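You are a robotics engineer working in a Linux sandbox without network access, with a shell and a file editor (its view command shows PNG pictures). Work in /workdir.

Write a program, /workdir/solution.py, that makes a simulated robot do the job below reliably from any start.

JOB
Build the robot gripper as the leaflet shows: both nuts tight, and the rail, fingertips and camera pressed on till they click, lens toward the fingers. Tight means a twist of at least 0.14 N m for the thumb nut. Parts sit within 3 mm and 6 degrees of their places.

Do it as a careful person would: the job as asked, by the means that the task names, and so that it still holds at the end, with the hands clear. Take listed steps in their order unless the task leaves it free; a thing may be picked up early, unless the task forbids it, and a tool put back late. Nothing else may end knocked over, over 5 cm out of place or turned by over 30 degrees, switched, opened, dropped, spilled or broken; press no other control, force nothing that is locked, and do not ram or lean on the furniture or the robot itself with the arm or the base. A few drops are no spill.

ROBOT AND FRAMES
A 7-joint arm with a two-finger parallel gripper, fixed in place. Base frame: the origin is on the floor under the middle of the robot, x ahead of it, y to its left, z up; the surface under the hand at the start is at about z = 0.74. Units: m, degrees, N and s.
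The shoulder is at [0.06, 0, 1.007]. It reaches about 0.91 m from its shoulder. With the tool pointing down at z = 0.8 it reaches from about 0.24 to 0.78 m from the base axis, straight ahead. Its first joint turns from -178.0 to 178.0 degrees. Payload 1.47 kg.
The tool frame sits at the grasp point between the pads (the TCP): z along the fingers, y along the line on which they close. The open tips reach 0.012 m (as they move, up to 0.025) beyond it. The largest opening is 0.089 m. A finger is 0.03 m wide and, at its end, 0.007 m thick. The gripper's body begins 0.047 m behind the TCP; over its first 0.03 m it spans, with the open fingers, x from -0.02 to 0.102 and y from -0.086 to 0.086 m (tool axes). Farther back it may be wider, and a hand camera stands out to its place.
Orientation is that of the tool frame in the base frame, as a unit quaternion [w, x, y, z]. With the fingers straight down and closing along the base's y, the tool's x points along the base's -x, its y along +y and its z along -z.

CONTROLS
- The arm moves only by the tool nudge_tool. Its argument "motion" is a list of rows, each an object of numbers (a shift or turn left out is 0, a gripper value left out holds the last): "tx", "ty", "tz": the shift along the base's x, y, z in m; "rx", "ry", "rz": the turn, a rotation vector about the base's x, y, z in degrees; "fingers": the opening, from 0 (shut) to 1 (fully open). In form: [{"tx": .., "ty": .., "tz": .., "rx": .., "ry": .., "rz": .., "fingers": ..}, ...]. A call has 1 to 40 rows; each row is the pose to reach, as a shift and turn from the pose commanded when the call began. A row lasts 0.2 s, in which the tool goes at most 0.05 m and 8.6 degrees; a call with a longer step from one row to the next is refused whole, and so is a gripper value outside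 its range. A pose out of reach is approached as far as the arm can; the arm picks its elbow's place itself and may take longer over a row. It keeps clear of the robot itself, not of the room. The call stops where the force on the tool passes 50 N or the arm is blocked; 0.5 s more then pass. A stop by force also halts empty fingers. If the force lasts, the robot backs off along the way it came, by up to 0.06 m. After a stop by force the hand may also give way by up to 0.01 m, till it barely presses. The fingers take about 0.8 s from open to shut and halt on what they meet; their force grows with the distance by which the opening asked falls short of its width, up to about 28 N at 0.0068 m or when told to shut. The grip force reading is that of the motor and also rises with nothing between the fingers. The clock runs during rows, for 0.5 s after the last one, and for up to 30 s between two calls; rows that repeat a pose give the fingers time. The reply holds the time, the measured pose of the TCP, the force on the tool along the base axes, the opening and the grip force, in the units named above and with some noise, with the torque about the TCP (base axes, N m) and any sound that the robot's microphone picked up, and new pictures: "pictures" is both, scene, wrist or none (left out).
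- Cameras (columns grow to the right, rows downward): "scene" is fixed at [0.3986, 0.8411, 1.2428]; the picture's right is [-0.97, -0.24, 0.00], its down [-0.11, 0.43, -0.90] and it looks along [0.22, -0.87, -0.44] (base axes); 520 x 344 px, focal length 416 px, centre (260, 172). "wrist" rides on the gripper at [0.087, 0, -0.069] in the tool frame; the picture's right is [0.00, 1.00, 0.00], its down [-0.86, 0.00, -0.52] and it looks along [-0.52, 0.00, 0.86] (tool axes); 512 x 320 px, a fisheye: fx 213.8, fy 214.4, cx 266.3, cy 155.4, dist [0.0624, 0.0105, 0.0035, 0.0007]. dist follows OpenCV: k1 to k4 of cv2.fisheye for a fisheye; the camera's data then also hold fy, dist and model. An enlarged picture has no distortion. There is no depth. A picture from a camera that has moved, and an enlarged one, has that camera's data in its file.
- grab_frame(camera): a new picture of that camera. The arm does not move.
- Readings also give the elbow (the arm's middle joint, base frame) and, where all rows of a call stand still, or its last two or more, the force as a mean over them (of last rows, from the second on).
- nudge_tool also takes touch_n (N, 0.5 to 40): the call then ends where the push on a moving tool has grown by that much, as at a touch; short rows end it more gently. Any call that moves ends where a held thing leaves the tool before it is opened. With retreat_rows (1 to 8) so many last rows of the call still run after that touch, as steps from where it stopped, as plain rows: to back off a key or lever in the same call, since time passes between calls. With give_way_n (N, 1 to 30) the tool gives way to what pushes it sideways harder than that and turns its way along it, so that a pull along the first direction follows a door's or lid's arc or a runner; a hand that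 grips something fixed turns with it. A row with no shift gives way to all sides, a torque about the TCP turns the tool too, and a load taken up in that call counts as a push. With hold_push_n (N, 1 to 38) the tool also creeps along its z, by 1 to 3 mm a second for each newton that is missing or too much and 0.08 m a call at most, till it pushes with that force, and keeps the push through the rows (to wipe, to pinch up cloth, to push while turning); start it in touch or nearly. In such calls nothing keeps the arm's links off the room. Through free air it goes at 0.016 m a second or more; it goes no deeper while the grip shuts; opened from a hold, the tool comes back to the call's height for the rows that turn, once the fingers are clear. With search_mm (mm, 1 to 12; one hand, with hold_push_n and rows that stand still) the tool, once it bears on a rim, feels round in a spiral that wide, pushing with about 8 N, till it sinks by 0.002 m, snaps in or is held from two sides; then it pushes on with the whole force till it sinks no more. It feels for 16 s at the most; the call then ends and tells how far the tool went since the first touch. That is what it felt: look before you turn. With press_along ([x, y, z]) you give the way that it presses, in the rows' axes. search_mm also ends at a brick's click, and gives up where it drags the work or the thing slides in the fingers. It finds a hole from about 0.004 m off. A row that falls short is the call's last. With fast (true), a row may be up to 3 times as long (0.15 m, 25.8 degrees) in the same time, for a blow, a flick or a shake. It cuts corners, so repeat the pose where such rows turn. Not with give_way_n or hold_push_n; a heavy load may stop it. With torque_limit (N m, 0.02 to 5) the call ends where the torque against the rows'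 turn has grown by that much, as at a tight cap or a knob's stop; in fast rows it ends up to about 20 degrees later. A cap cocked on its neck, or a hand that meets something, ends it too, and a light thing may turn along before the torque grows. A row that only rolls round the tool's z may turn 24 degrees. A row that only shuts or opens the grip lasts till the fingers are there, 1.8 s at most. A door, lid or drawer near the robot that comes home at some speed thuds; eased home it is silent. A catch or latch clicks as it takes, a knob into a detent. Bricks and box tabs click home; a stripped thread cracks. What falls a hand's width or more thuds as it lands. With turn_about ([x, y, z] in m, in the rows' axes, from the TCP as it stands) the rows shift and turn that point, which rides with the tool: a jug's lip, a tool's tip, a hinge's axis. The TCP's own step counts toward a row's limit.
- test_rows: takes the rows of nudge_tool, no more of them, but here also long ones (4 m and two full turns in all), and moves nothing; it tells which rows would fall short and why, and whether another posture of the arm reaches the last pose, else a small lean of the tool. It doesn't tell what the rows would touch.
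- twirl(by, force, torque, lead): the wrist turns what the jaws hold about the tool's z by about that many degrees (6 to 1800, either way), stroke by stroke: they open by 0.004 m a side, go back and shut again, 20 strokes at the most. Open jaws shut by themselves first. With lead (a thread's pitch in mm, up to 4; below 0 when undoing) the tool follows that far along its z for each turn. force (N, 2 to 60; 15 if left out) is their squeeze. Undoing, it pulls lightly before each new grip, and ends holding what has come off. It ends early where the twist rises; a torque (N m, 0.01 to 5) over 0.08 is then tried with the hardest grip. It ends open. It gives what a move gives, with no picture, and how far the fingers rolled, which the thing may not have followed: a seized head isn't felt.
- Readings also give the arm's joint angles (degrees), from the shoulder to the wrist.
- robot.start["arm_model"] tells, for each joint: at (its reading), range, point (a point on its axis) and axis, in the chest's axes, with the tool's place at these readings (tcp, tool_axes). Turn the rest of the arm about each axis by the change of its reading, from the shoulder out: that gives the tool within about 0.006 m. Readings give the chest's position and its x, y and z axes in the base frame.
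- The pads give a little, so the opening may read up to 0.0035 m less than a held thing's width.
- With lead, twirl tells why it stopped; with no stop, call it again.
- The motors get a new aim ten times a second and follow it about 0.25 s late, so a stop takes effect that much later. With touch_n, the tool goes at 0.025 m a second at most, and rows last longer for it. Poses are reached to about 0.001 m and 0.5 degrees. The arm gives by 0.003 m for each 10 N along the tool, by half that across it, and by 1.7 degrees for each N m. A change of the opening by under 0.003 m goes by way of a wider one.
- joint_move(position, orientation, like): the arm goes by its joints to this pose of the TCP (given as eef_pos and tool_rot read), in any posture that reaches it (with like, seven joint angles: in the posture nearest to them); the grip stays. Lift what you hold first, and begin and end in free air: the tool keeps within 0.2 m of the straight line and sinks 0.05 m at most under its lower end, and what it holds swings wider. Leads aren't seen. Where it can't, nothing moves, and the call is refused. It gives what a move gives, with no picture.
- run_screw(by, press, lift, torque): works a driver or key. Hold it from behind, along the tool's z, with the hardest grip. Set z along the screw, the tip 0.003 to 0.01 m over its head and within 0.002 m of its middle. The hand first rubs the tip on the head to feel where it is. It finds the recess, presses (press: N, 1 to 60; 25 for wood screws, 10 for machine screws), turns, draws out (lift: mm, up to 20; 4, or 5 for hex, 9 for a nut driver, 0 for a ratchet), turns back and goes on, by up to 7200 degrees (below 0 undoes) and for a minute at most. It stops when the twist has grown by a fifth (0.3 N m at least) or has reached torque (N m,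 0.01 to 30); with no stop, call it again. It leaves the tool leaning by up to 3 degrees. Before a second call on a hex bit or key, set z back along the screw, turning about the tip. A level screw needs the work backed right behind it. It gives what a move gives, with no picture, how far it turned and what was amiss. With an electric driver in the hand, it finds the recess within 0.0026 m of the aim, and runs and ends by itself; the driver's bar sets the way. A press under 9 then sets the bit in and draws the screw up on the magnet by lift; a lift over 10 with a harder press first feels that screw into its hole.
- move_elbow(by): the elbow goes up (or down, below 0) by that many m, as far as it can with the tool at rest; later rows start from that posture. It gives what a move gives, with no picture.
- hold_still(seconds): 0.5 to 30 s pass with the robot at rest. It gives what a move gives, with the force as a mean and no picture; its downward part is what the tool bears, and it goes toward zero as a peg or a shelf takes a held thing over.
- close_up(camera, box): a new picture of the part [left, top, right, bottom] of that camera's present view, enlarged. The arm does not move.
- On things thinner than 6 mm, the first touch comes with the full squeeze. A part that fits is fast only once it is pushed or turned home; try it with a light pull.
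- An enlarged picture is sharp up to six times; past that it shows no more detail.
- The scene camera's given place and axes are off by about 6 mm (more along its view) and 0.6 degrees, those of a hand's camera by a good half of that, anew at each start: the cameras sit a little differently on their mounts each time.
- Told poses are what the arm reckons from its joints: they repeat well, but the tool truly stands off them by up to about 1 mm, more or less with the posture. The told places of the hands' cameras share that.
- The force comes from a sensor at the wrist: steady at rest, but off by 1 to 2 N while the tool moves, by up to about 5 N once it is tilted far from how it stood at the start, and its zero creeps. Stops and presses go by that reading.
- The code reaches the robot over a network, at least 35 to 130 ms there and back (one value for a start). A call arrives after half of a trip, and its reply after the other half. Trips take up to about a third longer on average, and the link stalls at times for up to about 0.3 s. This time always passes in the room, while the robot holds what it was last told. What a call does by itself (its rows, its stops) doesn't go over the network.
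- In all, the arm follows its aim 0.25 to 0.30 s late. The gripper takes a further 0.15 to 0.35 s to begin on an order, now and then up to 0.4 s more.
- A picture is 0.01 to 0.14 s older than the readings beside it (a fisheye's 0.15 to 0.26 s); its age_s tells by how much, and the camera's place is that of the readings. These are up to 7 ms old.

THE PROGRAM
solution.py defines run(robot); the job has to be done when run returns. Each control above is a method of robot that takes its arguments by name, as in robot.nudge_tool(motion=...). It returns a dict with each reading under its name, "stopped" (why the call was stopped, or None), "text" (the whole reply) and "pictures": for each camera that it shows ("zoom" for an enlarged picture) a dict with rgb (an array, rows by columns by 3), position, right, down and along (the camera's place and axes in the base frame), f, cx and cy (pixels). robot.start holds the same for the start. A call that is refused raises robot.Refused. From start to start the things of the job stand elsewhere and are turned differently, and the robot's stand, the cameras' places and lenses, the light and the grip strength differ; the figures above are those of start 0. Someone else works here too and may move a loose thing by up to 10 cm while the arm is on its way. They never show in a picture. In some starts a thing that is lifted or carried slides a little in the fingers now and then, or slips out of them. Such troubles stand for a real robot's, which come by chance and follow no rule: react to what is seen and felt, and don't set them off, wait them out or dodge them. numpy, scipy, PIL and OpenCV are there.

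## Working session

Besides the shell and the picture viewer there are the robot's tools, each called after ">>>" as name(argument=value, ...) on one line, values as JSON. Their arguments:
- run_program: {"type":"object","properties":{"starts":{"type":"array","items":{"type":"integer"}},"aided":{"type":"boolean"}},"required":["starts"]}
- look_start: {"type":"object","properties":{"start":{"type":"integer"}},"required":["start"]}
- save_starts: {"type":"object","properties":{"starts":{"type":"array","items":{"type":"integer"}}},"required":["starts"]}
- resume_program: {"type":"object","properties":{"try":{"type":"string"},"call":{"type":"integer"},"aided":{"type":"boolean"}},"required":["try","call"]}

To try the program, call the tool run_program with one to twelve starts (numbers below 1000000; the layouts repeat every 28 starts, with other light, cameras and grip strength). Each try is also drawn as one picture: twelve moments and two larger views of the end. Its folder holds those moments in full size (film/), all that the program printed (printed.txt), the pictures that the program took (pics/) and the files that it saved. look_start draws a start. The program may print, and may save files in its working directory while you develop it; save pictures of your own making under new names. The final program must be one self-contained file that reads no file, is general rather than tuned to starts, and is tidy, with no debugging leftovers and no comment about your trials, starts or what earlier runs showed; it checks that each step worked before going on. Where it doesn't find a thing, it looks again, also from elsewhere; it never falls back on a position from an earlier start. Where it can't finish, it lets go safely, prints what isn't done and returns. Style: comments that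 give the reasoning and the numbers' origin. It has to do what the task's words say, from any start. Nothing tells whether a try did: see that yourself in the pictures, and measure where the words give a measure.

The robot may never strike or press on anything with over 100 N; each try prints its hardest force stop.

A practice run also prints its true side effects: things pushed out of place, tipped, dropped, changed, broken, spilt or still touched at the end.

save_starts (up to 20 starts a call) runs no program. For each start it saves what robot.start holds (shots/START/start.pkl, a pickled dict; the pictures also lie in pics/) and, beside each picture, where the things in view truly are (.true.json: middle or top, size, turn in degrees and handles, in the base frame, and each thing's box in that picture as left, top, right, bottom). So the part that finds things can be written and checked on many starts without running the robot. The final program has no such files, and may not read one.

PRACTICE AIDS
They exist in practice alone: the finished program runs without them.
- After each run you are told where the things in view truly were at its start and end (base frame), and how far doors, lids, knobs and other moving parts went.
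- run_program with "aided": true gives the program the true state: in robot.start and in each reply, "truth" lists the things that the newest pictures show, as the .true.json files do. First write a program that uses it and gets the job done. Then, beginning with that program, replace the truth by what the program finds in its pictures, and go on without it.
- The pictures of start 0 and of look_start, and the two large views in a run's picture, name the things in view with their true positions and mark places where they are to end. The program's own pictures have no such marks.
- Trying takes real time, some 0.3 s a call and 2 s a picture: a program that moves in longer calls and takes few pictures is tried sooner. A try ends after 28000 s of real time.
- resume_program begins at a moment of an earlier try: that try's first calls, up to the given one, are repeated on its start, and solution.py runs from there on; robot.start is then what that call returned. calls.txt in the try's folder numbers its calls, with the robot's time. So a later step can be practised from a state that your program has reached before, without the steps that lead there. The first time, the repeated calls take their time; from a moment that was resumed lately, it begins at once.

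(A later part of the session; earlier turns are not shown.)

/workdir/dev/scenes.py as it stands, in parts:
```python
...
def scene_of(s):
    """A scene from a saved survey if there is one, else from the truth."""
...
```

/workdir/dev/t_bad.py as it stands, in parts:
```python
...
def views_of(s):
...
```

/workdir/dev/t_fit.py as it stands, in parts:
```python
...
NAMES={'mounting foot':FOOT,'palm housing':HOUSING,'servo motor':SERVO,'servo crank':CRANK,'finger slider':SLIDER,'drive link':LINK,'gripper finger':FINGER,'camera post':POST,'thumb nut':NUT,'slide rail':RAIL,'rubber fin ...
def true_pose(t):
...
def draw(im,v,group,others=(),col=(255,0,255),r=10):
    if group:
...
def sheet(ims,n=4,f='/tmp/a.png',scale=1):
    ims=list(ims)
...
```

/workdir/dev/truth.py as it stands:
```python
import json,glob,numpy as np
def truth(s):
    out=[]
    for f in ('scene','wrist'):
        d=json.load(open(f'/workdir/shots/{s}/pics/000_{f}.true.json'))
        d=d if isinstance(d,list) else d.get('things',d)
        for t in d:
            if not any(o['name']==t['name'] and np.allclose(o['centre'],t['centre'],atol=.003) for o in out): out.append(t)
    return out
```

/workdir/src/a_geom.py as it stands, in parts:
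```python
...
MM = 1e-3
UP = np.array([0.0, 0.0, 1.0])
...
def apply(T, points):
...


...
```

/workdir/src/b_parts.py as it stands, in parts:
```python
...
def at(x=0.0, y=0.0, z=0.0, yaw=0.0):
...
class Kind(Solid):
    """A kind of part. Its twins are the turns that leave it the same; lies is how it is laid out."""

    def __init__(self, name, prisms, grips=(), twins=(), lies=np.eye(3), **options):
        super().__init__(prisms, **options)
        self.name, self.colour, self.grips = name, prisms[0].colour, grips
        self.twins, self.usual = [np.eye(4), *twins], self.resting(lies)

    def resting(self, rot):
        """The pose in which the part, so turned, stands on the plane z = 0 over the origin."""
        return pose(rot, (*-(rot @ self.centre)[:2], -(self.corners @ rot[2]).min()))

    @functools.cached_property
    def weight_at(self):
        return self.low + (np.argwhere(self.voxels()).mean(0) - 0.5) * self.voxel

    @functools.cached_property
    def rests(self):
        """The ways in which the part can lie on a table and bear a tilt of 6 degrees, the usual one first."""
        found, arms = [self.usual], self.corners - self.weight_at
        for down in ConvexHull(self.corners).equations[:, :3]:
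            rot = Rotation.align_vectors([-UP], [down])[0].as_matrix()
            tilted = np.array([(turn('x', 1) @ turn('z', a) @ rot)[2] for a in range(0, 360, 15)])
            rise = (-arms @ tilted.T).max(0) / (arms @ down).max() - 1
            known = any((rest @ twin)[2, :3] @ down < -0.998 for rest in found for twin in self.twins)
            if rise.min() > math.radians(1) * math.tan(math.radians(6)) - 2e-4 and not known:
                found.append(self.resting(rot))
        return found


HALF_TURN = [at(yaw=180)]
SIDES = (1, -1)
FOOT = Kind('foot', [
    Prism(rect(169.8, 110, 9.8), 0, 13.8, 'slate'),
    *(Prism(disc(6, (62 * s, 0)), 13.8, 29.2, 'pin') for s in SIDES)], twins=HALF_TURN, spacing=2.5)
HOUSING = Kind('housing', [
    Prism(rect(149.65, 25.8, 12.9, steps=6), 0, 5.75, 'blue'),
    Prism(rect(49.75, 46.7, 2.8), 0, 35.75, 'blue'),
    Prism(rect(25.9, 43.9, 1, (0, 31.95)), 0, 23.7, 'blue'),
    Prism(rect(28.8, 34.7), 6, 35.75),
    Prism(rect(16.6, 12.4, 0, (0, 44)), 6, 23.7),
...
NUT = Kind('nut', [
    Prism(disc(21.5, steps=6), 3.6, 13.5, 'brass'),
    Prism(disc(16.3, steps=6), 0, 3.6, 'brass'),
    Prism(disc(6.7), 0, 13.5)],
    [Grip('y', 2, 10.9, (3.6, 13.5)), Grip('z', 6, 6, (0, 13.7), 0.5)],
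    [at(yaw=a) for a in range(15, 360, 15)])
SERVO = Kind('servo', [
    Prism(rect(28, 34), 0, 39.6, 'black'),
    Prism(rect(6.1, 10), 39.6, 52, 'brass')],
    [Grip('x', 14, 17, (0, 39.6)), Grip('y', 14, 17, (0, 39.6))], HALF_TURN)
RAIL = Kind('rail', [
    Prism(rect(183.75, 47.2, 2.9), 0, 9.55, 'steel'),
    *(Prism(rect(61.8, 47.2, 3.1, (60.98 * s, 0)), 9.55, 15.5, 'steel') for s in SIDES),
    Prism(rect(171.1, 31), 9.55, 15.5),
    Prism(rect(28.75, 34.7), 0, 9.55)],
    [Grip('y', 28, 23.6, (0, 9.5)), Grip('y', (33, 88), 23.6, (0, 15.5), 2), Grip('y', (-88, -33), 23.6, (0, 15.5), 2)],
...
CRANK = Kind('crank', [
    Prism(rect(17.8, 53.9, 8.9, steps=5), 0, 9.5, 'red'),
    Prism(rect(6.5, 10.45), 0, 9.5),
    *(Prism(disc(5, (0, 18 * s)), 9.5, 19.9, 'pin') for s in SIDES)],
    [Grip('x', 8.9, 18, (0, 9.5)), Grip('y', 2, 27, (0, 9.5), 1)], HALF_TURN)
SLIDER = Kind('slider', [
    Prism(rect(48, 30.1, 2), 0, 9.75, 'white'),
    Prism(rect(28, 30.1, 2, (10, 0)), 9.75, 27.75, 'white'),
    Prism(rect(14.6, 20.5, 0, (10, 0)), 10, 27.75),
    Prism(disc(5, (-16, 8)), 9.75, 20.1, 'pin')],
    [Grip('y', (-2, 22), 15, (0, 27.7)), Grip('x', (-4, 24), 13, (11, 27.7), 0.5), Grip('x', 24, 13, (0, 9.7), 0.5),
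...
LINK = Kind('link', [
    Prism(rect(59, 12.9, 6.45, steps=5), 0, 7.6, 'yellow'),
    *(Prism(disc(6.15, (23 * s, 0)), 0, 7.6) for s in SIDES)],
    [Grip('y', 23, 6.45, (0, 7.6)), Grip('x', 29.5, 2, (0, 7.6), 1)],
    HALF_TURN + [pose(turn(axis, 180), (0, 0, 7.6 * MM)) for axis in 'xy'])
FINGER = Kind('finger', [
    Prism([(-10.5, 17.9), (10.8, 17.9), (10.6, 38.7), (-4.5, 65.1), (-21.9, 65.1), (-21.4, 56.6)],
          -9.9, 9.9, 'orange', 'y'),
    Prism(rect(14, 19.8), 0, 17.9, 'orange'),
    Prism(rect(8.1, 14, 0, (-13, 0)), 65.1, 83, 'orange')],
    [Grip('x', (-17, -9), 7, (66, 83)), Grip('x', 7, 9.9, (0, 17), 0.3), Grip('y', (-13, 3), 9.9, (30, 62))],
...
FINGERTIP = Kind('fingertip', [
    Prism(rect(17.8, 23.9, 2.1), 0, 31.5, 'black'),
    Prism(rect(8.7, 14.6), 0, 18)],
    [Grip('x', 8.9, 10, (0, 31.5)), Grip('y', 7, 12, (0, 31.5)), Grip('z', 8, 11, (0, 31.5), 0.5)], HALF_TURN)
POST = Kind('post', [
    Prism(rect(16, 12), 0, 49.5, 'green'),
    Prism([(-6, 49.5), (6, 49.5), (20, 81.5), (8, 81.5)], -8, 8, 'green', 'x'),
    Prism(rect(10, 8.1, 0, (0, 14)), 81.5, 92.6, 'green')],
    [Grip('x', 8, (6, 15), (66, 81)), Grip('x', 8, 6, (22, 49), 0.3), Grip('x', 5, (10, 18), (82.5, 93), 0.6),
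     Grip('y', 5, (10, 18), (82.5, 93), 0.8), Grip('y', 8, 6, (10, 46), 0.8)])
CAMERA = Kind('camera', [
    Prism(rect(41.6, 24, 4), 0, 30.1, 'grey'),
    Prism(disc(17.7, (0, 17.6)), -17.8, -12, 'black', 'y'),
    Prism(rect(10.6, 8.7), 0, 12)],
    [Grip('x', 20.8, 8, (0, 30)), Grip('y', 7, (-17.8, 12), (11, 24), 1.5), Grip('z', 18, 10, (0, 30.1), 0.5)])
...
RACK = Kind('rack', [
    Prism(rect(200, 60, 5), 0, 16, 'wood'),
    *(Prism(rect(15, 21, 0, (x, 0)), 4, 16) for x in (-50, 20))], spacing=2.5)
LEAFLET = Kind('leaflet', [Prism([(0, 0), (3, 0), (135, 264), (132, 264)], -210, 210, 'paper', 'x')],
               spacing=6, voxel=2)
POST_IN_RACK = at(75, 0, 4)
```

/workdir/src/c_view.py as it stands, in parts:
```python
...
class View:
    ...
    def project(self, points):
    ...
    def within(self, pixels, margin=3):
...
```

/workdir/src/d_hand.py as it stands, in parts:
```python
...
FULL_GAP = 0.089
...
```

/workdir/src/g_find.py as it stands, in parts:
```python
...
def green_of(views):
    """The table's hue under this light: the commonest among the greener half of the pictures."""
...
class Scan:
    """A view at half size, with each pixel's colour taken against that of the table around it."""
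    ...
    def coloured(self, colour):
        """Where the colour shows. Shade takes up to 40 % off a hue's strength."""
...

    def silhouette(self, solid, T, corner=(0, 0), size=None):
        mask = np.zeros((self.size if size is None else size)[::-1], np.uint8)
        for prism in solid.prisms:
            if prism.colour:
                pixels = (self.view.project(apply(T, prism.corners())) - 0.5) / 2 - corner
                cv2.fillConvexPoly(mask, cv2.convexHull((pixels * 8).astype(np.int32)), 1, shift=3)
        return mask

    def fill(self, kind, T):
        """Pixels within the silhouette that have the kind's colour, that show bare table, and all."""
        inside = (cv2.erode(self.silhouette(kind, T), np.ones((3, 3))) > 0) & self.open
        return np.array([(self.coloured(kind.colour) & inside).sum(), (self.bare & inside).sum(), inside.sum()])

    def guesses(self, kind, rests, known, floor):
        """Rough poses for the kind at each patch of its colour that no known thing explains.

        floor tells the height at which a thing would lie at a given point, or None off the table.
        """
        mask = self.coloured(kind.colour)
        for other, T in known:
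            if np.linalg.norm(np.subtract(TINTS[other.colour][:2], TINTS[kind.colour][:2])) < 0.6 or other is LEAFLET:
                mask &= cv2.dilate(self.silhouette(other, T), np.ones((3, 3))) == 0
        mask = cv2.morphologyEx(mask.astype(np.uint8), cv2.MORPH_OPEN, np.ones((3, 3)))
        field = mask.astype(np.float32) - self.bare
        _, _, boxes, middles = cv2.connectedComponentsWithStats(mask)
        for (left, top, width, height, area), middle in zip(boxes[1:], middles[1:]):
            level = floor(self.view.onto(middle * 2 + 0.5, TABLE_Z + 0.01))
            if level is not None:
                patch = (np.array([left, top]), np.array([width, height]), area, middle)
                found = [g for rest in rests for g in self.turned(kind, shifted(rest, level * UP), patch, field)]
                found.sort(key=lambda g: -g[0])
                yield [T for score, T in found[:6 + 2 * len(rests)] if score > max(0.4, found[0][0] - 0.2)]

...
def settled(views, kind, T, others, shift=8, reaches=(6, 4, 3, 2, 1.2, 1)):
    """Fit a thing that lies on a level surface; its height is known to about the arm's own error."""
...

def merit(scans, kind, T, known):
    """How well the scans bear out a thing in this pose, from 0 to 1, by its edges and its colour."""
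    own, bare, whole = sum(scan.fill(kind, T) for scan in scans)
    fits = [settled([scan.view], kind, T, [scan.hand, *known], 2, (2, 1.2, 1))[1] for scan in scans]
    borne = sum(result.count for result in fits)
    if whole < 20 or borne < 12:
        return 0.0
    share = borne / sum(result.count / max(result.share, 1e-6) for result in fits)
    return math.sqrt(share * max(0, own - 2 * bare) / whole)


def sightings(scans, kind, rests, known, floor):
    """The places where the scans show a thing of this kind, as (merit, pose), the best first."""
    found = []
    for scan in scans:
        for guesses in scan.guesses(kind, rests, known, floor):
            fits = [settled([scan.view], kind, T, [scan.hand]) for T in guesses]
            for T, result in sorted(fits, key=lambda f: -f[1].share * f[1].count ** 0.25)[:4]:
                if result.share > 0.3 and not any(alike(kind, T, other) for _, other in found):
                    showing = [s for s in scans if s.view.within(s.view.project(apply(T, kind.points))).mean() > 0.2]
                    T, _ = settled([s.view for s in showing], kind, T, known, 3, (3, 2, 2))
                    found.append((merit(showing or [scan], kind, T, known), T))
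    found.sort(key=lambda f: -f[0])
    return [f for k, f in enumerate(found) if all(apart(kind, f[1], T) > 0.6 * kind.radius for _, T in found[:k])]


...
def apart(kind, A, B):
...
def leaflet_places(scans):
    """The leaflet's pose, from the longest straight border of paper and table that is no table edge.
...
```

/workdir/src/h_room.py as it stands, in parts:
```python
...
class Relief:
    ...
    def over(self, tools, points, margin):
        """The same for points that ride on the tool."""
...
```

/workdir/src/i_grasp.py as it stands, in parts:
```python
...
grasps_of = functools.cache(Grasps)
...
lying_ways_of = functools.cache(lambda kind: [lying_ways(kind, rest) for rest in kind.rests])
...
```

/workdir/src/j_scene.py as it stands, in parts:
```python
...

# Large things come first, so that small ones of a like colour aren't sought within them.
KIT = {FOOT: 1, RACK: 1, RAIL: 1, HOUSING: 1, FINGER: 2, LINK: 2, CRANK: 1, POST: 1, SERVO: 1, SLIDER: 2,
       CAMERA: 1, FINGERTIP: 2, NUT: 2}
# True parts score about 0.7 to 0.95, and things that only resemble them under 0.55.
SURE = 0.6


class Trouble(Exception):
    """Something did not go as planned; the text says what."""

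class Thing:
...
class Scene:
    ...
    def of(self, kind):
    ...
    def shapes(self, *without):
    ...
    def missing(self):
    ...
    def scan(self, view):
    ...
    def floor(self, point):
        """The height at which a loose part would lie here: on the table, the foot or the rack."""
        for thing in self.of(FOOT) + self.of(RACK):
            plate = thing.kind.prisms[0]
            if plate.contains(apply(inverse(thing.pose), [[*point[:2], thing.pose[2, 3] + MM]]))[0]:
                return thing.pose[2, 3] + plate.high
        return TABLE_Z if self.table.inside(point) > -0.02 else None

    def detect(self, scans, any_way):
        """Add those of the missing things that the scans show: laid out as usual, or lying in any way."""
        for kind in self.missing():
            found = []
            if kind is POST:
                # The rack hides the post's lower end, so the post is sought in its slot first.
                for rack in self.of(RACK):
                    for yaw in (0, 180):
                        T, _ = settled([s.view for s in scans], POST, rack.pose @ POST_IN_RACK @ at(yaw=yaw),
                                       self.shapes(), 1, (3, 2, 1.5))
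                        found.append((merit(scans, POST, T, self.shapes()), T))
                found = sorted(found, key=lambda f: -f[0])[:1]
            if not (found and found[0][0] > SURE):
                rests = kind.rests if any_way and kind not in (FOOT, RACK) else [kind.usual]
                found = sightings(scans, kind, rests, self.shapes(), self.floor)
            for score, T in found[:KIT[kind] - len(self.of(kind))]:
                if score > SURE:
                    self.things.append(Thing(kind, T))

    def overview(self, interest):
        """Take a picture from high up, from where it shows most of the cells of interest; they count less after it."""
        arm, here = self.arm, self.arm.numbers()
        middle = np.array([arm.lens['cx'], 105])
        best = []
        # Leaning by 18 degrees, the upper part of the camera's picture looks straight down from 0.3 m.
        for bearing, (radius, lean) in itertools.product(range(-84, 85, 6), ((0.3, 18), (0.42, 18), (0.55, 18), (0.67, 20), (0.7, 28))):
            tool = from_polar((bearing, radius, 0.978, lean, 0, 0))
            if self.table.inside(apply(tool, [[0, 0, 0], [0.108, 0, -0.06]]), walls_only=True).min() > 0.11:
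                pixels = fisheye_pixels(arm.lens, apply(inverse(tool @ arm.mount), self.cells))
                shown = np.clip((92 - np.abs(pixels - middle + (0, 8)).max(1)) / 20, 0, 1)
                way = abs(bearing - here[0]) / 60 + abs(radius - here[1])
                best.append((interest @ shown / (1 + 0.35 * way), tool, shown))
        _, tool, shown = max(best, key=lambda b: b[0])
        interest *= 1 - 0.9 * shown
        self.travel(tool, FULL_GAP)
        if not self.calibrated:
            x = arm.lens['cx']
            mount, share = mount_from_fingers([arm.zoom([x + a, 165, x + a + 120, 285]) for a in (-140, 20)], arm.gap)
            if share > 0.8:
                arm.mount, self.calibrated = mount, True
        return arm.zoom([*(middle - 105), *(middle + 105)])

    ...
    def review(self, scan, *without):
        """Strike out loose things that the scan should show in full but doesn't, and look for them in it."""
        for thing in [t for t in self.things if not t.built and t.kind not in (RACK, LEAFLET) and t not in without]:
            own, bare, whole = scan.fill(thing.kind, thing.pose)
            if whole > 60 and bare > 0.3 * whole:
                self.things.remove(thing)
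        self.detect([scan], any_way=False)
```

View /tmp/a.png

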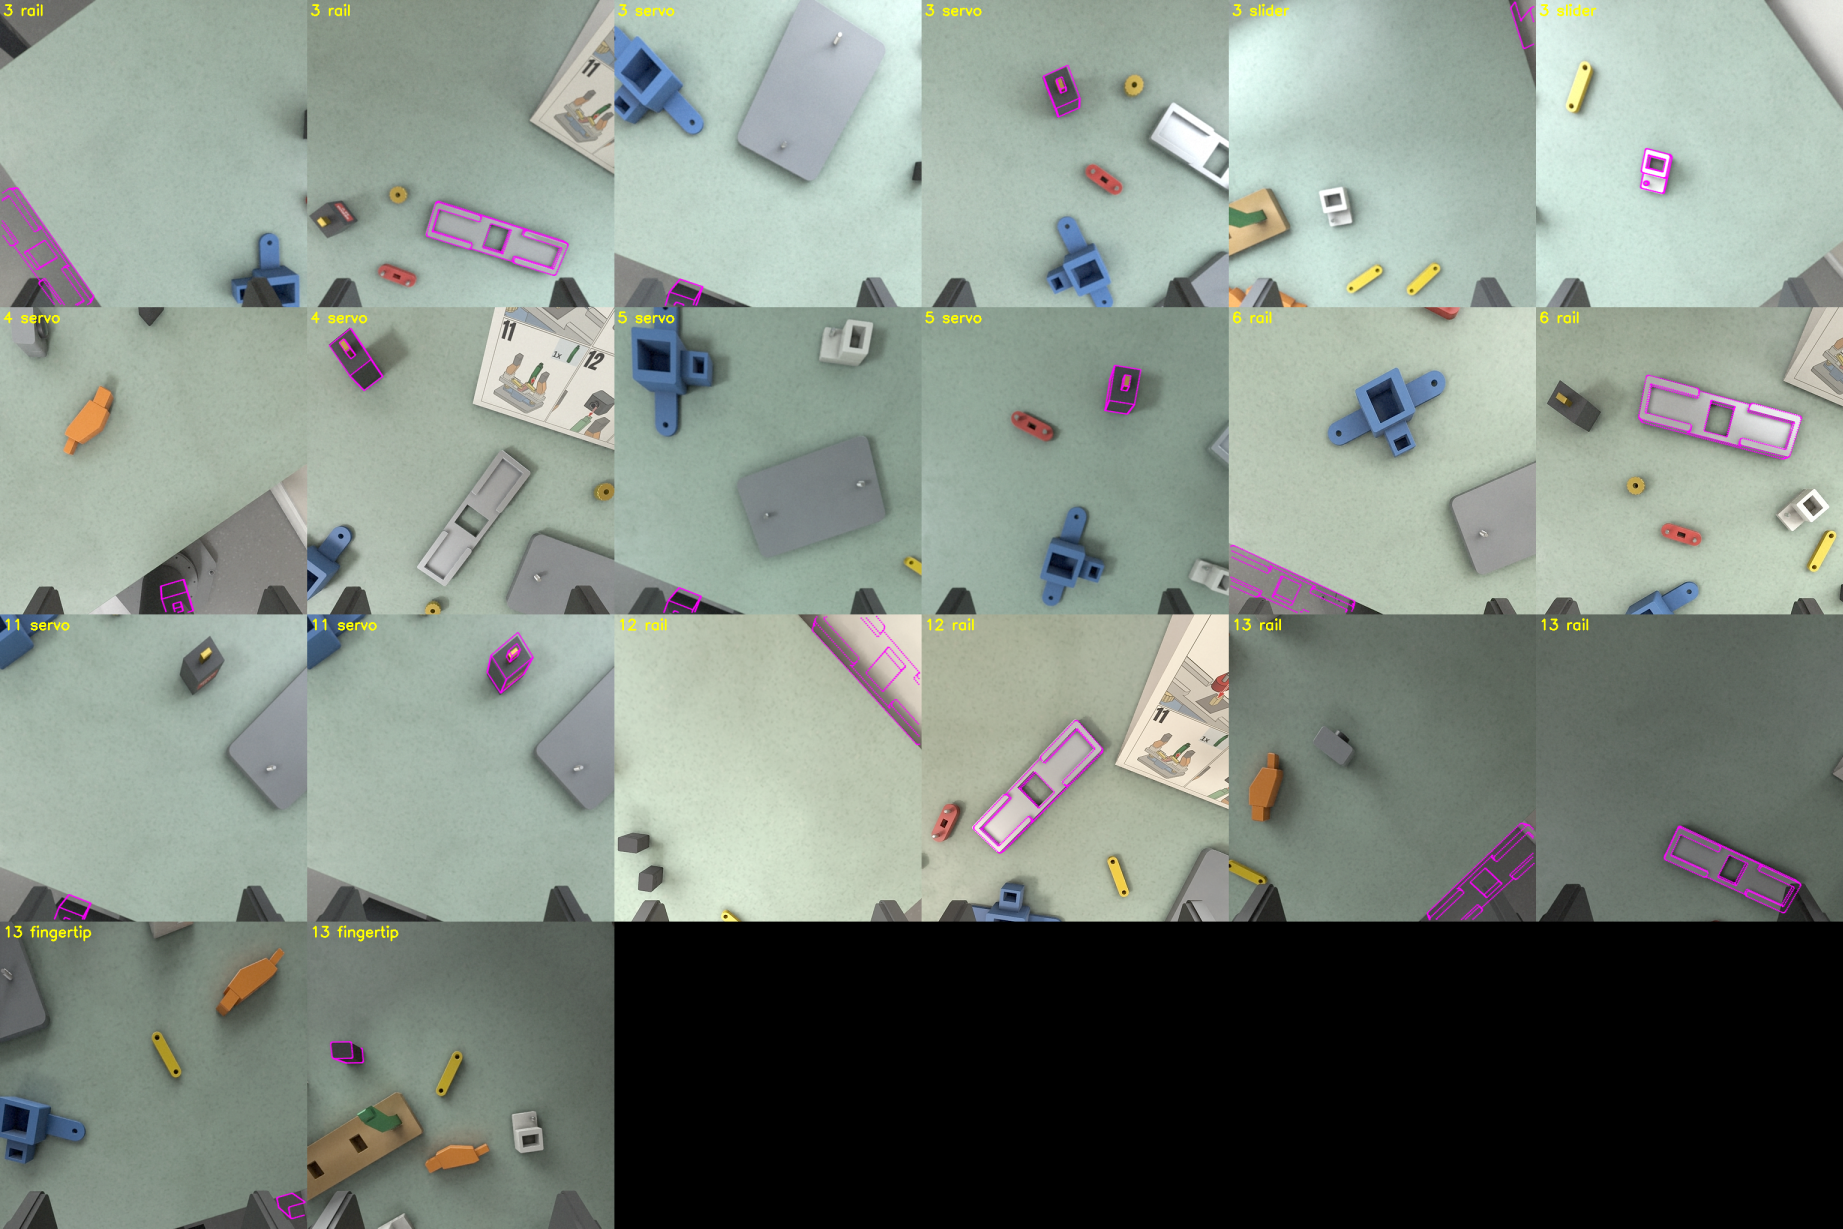

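```bash
cd /workdir; python - <<'EOF'
import re
p='src/g_find.py'; s=open(p).read()
old=s[s.index("    def fill(self, kind, T):"):s.index("    def guesses(self")]
new='''    def fill(self, kind, T):
        """Pixel counts: of the kind's colour, of bare table and in all, within the silhouette and just round it."""
        mask = self.silhouette(kind, T)
        inside = cv2.erode(mask, np.ones((3, 3))) > self.silhouette(kind, T, hollows=True)
        ring = cv2.dilate(mask, np.ones((11, 11))) > cv2.dilate(mask, np.ones((5, 5)))
        fields = np.array([self.coloured(kind.colour), self.bare, self.open])
        return np.array([fields[:, inside].sum(1), fields[:, ring].sum(1)])

    def shows(self, kind, T):
        """The share of a thing that is in the picture and clear of the hand."""
        pixels = (self.view.project(apply(T, kind.points)) / 2).astype(int)
        x, y = pixels[self.view.within(pixels * 2)].T
        return self.open[y, x].sum() / len(pixels)

'''
s=s.replace(old,new)
s=s.replace('''    def silhouette(self, solid, T, corner=(0, 0), size=None):
        mask = np.zeros((self.size if size is None else size)[::-1], np.uint8)
        for prism in solid.prisms:
            if prism.colour:
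''','''    def silhouette(self, solid, T, corner=(0, 0), size=None, hollows=False):
        """A mask of the solid, or of those of its hollows that go right through it."""
        mask = np.zeros((self.size if size is None else size)[::-1], np.uint8)
        for prism in solid.prisms:
            if (prism.colour is None and prism.low == 0 and prism.high < 0.01) if hollows else prism.colour:
''')
old=s[s.index("def merit("):s.index("def sightings(")]
new='''def merit(scans, kind, T, known):
    """How well the scans bear out a thing in this pose, from 0 to 1.

    Its edges must be there, its colour must fill it and not go on beyond it, and one scan must show most of it.
    """
    (own, bare, whole), (beyond, _, ring) = sum(scan.fill(kind, T) for scan in scans)
    fits = [settled([scan.view], kind, T, [scan.hand, *known], 2, (2, 1.2, 1))[1] for scan in scans]
    borne = sum(result.count for result in fits)
    if whole < 20 or borne < 12:
        return 0.0
    share = borne / sum(result.count / max(result.share, 1e-6) for result in fits)
    colour = min(1, (own - 2 * bare) / (0.8 * whole)) - max(0, 1.5 * beyond / ring - 0.15)
    return math.sqrt(share * max(0, colour)) * min(1, max(scan.shows(kind, T) for scan in scans) / 0.8)


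'''
s=s.replace(old,new)
s=s.replace("showing = [s for s in scans if s.view.within(s.view.project(apply(T, kind.points))).mean() > 0.2]","showing = [s for s in scans if s.shows(kind, T) > 0.2]")
open(p,'w').write(s)
p='src/j_scene.py'; s=open(p).read()
s=s.replace("if self.table.inside(point) > -0.02 else None","if self.table.inside(point) > 0.01 else None")
s=s.replace("own, bare, whole = scan.fill(thing.kind, thing.pose)","own, bare, whole = scan.fill(thing.kind, thing.pose)[0]")
open(p,'w').write(s)
EOF
cd dev; cat > t_det2.py <<'EOF'
from t_bad import *
import t_fit
G=t_fit.__dict__
for s in map(int,sys.argv[1:]):
    sc,_=scene_of(s); L,V=views_of(s); tr=[true_pose(t) for t in truth(s) if t['name'] in NAMES]
    g=green_of(V); scans=[Scan(v,g,FULL_GAP) for v in V]
    rec=[]; orig=G['sightings']
    def spy(scans,kind,*a):
        f=orig(scans,kind,*a); rec.extend((kind,m,T) for m,T in f); return f
    G['sightings']=spy
    sc.things=[Thing(LEAFLET,T) for T in leaflet_places(scans)]; t0=time.time(); sc.detect(scans,False); G['sightings']=orig
    good,bad=[],[]
    for k,m,T in rec:
        c=[X for kk,X in tr if kk is k]
        ok=any(apart(k,T,X)<.006 for X in c) or (len(c)<KIT[k] and any(t.pose is T for t in sc.things))
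        (good if ok else bad).append((round(m,2),k.name))
    print(s,len(V),'%.0fs'%(time.time()-t0),'missing',[k.name for k in sc.missing()],'low',sorted(good)[:3],'false',sorted(bad)[::-1][:3],flush=True)
EOF
(python t_det2.py 0 1 2 3 4 5 6 >/tmp/1.txt 2>&1 & python t_det2.py 7 8 9 10 11 12 13 >/tmp/2.txt 2>&1; wait); cat /tmp/1.txt /tmp/2.txt | sed 's/np.float64//g'
```

```text
0 8 4s missing [] low [(0.78, 'fingertip'), (0.79, 'nut'), (0.81, 'foot')] false [(0.53, 'slider')]
1 7 5s missing [] low [(0.77, 'servo'), (0.84, 'nut'), (0.86, 'rail')] false [(0.51, 'slider'), ((0.37), 'rail'), ((0.32), 'slider')]
2 7 4s missing [] low [(0.75, 'fingertip'), (0.81, 'servo'), (0.85, 'finger')] false [(0.52, 'camera'), (0.51, 'slider')]
3 10 5s missing [] low [(0.79, 'rail'), (0.83, 'nut'), (0.84, 'camera')] false [(0.34, 'slider')]
4 13 7s missing [] low [(0.76, 'rail'), (0.85, 'finger'), (0.88, 'servo')] false [(0.5, 'slider'), ((0.33), 'camera'), ((0.27), 'slider')]
5 12 7s missing [] low [(0.85, 'finger'), (0.87, 'foot'), (0.88, 'nut')] false [(0.72, 'fingertip'), ((0.55), 'servo'), (0.48, 'slider')]
6 6 3s missing [] low [((0.78), 'foot'), (0.84, 'link'), (0.84, 'rail')] false [(0.49, 'slider')]
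7 7 4s missing [] low [(0.76, 'servo'), (0.83, 'nut'), (0.85, 'foot')] false [(0.5, 'slider')]
8 7 4s missing [] low [(0.75, 'servo'), (0.8, 'foot'), (0.81, 'nut')] false [(0.46, 'camera'), (0.41, 'slider'), ((0.33), 'slider')]
9 13 6s missing [] low [(0.77, 'fingertip'), (0.8, 'rail'), (0.83, 'link')] false [(0.46, 'slider'), ((0.46), 'rail')]
10 7 4s missing [] low [(0.74, 'servo'), (0.77, 'fingertip'), (0.81, 'nut')] false [(0.66, 'slider')]
11 9 5s missing [] low [(0.82, 'nut'), (0.83, 'crank'), (0.87, 'servo')] false [(0.69, 'fingertip'), ((0.51), 'servo'), (0.47, 'slider')]
12 8 4s missing [] low [(0.75, 'rail'), (0.88, 'nut'), (0.9, 'slider')] false [(0.38, 'slider'), (0.3, 'slider')]
13 7 4s missing [] low [(0.77, 'servo'), (0.84, 'finger'), (0.87, 'fingertip')] false [(0.55, 'slider'), ((0.53), 'fingertip'), ((0.5), 'camera')]
```

```bash
cd /workdir/dev; cat >> t_det2.py <<'EOF'
    ims=globals().setdefault('ims',[])
    for k,m,T in rec:
        c=[X for kk,X in tr if kk is k]
        if m>.5 and not any(t.pose is T for t in sc.things):
            j=int(np.argmin([np.abs(v.project(apply(T,k.centre))-256).max() for v in V])); im=img(L[j]['pic']); draw(im,V[j],[(k,T)],r=6)
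            u=np.clip(V[j].project(apply(T,k.centre)),80,432).astype(int); im=cv2.resize(im[u[1]-80:u[1]+80,u[0]-80:u[0]+80],None,fx=2,fy=2)
            cv2.putText(im,'%d %s %.2f in%.3f'%(s,k.name,m,sc.table.inside(T[:3,3])),(5,25),0,.6,(0,255,255),2); ims.append(im)
if ims: sheet(ims,5)
EOF
python t_det2.py 0 1 2 5 10 11 13 >/dev/null
```

```text
(no output)
```

View /tmp/a.png

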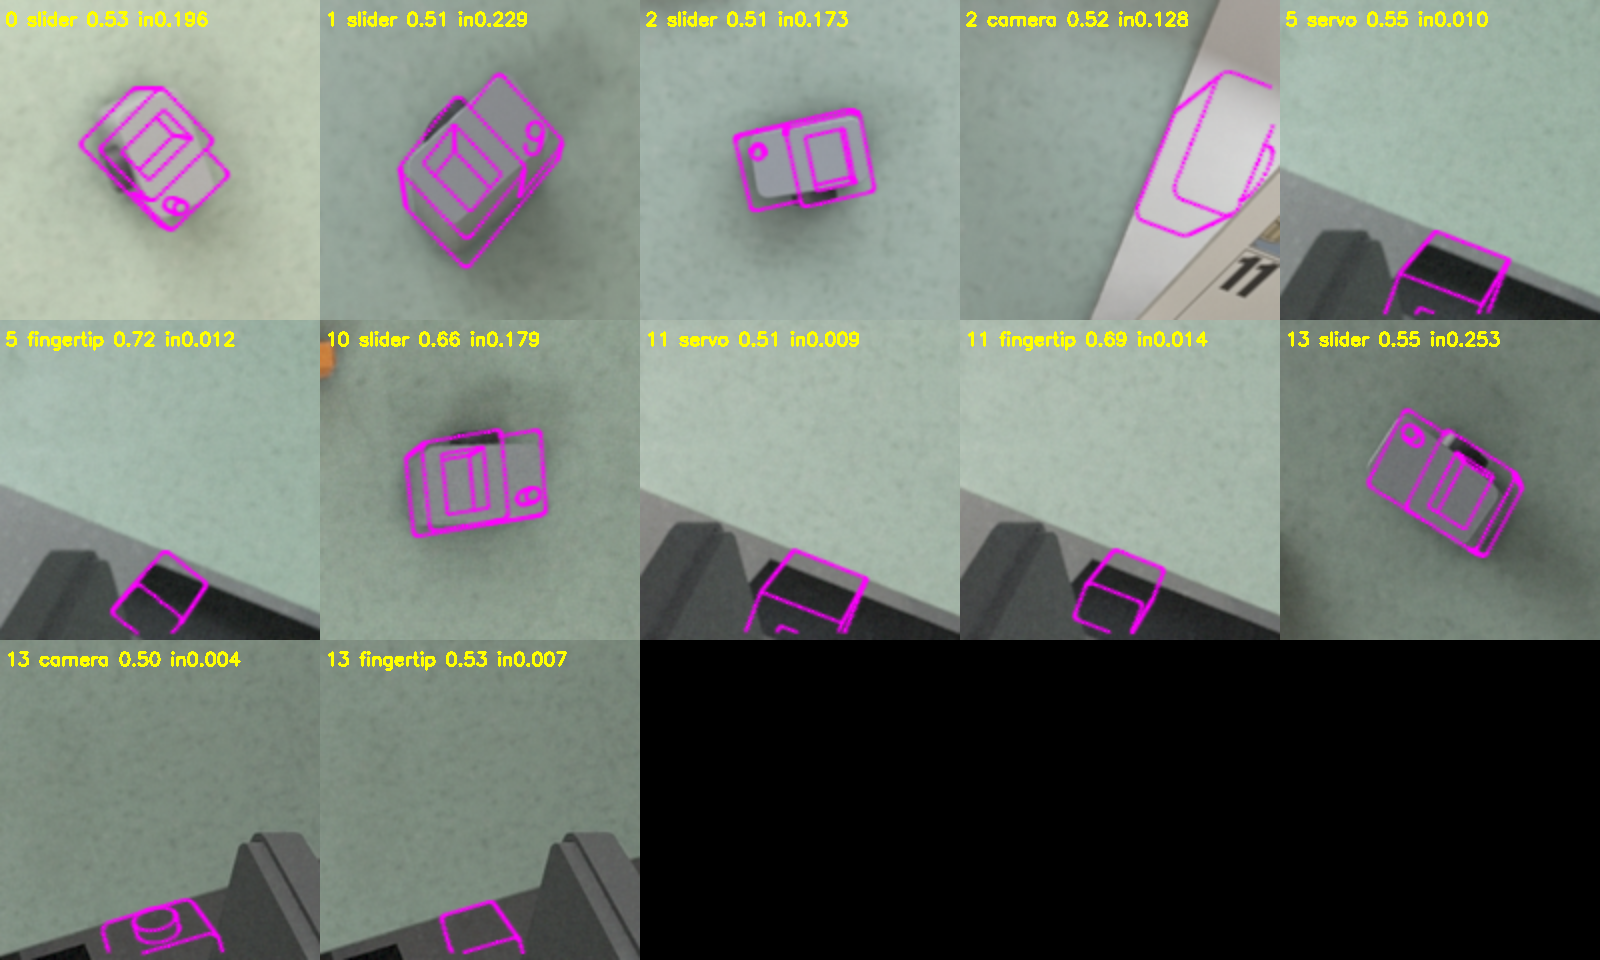

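```bash
cd /workdir; python - <<'EOF'
p='src/j_scene.py'; s=open(p).read()
s=s.replace('''# Large things come first, so that small ones of a like colour aren't sought within them.
KIT = {FOOT: 1, RACK: 1, RAIL: 1, HOUSING: 1, FINGER: 2, LINK: 2, CRANK: 1, POST: 1, SERVO: 1, SLIDER: 2,
       CAMERA: 1, FINGERTIP: 2, NUT: 2}
# True parts score about 0.7 to 0.95, and things that only resemble them under 0.55.
SURE = 0.6
''','''KIT = {FOOT: 1, RACK: 1, RAIL: 1, HOUSING: 1, FINGER: 2, LINK: 2, CRANK: 1, POST: 1, SERVO: 1, SLIDER: 2,
       CAMERA: 1, FINGERTIP: 2, NUT: 2}
# Large things are sought first, so that small ones of a like colour aren't sought within them.
# Kinds of one tier compete for what they both resemble.
TIERS = ((FOOT, RACK), (RAIL, HOUSING, FINGER, LINK, CRANK, POST, SERVO), (SLIDER, CAMERA, FINGERTIP, NUT))
# True parts score about 0.75 to 0.95, and things that only resemble them about 0.5.
SURE = 0.62
''')
old=s[s.index("    def detect("):s.index("    def overview(")]
new='''    def candidates(self, scans, kind, any_way):
        if kind is POST and self.of(RACK):
            # The rack hides the post's lower end, so the post is sought in its slot first.
            slots = [self.of(RACK)[0].pose @ POST_IN_RACK @ at(yaw=yaw) for yaw in (0, 180)]
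            poses = [settled([s.view for s in scans], POST, T, self.shapes(), 1, (3, 2, 1.5))[0] for T in slots]
            found = [(merit(scans, POST, T, self.shapes()), T) for T in poses]
            if max(score for score, _ in found) > SURE:
                return found
        rests = kind.rests if any_way and kind not in (FOOT, RACK) else [kind.usual]
        return sightings(scans, kind, rests, self.shapes(), self.floor)

    def detect(self, scans, any_way):
        """Add those of the missing things that the scans show: laid out as usual, or lying in any way."""
        for tier in TIERS:
            found = [(score, Thing(kind, T)) for kind in tier if kind in self.missing()
                     for score, T in self.candidates(scans, kind, any_way)]
            for score, new in sorted(found, key=lambda f: -f[0]):
                free = all(np.linalg.norm(new.middle - thing.middle) > 0.014 for thing in self.things)
                if score > SURE and free and new.kind in self.missing():
                    self.things.append(new)

'''
s=s.replace(old,new)
s=s.replace("if self.table.inside(point) > 0.01 else None","if self.table.inside(point) > 0.025 else None")
open(p,'w').write(s)

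p='src/b_parts.py'; s=open(p).read()
old=s[s.index("    @functools.cached_property\n    def rests"):s.index("HALF_TURN =")]
new='''    def steadiness(self, rot):
        """By how many degrees the part, standing so turned, may tilt before it falls over."""
        arms = (self.corners - self.weight_at) @ rot.T
        feet = arms[arms[:, 2] < arms[:, 2].min() + 0.15 * MM]
        margin = -ConvexHull(feet[:, :2], qhull_options='QJ').equations[:, 2].max()
        return math.degrees(math.atan2(margin, -arms[:, 2].min()))

    @functools.cached_property
    def rests(self):
        """The ways in which the part can stand or lie on a table, the usual one first."""
        found = [self.usual]
        for down in ConvexHull(self.corners).equations[:, :3]:
            rot = Rotation.align_vectors([-UP], [down])[0].as_matrix()
            known = any((rest @ twin)[2, :3] @ down < -0.998 for rest in found for twin in self.twins)
            if not known and self.steadiness(rot) > 3:
                found.append(self.resting(rot))
        return found


'''
s=s.replace(old,new)
open(p,'w').write(s)
EOF
cd dev; cat > /tmp/t.py <<'EOF'
import sys; sys.path.insert(0,'/workdir/dev')
from scenes import *
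for k in KIT:
    if k.grips:
        t0=time.time(); g=grasps_of(k); t1=time.time(); lw=lying_ways_of(k)
        print(k.name,len(g.costs),'%.1fs %.1fs'%(t1-t0,time.time()-t1),' | '.join('%s s%.0f n%d'%(np.round(r[2,:3],2),k.steadiness(r[:3,:3]),np.isfinite(w).sum()) for r,w in zip(k.rests,lw)))
EOF
python /tmp/t.py
```

```text
rail 27608 3.8s 0.1s [0. 0. 1.] s76 n3142 | [0. 1. 0.] s14 n0 | [1. 0. 0.] s4 n13516 | [-0.  0. -1.] s68 n4012
housing 26866 10.8s 0.1s [0. 0. 1.] s67 n5779 | [0. 1. 0.] s23 n5107 | [-0. -1.  0.] s13 n2145 | [-0.61 -0.8   0.  ] s8 n0 | [ 0.61 -0.8   0.  ] s8 n0 | [-0.  0. -1.] s36 n5335
finger 19528 2.2s 0.0s [0. 1. 0.] s49 n586 | [-0.91  0.   -0.4 ] s20 n1761 | [0. 0. 1.] s3 n6032 | [-0. -1.  0.] s50 n586 | [0.97 0.   0.25] s40 n2020
link 26880 1.4s 0.1s [0. 0. 1.] s58 n476 | [-0. -1.  0.] s29 n340
crank 27296 1.9s 0.1s [0. 0. 1.] s60 n540 | [1. 0. 0.] s26 n828 | [ 0.85  0.   -0.52] s6 n1260 | [-0.  0. -1.] s9 n3170
post 36054 2.9s 0.1s [0. 0. 1.] s3 n9800 | [-0.   -0.99  0.17] s39 n2286 | [0. 1. 0.] s33 n2662 | [1. 0. 0.] s50 n1065 | [-1.  0.  0.] s50 n999
servo 27704 1.1s 0.0s [0. 0. 1.] s34 n7550 | [-1.  0.  0.] s51 n5448 | [0. 1. 0.] s39 n6928 | [-0.  0. -1.] s6 n8302
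slider 44004 5.4s 0.1s [0. 0. 1.] s54 n4405 | [ 0.47  0.   -0.88] s4 n3034 | [-1.  0.  0.] s28 n4882 | [0. 1. 0.] s35 n5118 | [-0. -1.  0.] s36 n5451 | [-0.  0. -1.] s25 n5348
camera 41936 3.5s 0.1s [0. 0. 1.] s36 n4696 | [0.   0.83 0.55] s9 n2610 | [-1.  0.  0.] s20 n6158 | [1. 0. 0.] s19 n6158 | [-0. -1.  0.] s49 n3856 | [0. 1. 0.] s22 n5300 | [-0.  0. -1.] s38 n4088
fingertip 41744 2.9s 0.1s [0. 0. 1.] s27 n5558 | [1. 0. 0.] s47 n5140 | [0. 1. 0.] s29 n7776 | [-0.  0. -1.] s32 n5558
nut 28104 1.7s 0.5s [0. 0. 1.] s47 n542 | [-0.61 -0.79 -0.  ] s7 n6736 | [-0.  0. -1.] s61 n158 | [-0.81  0.11  0.58] s6 n0
```

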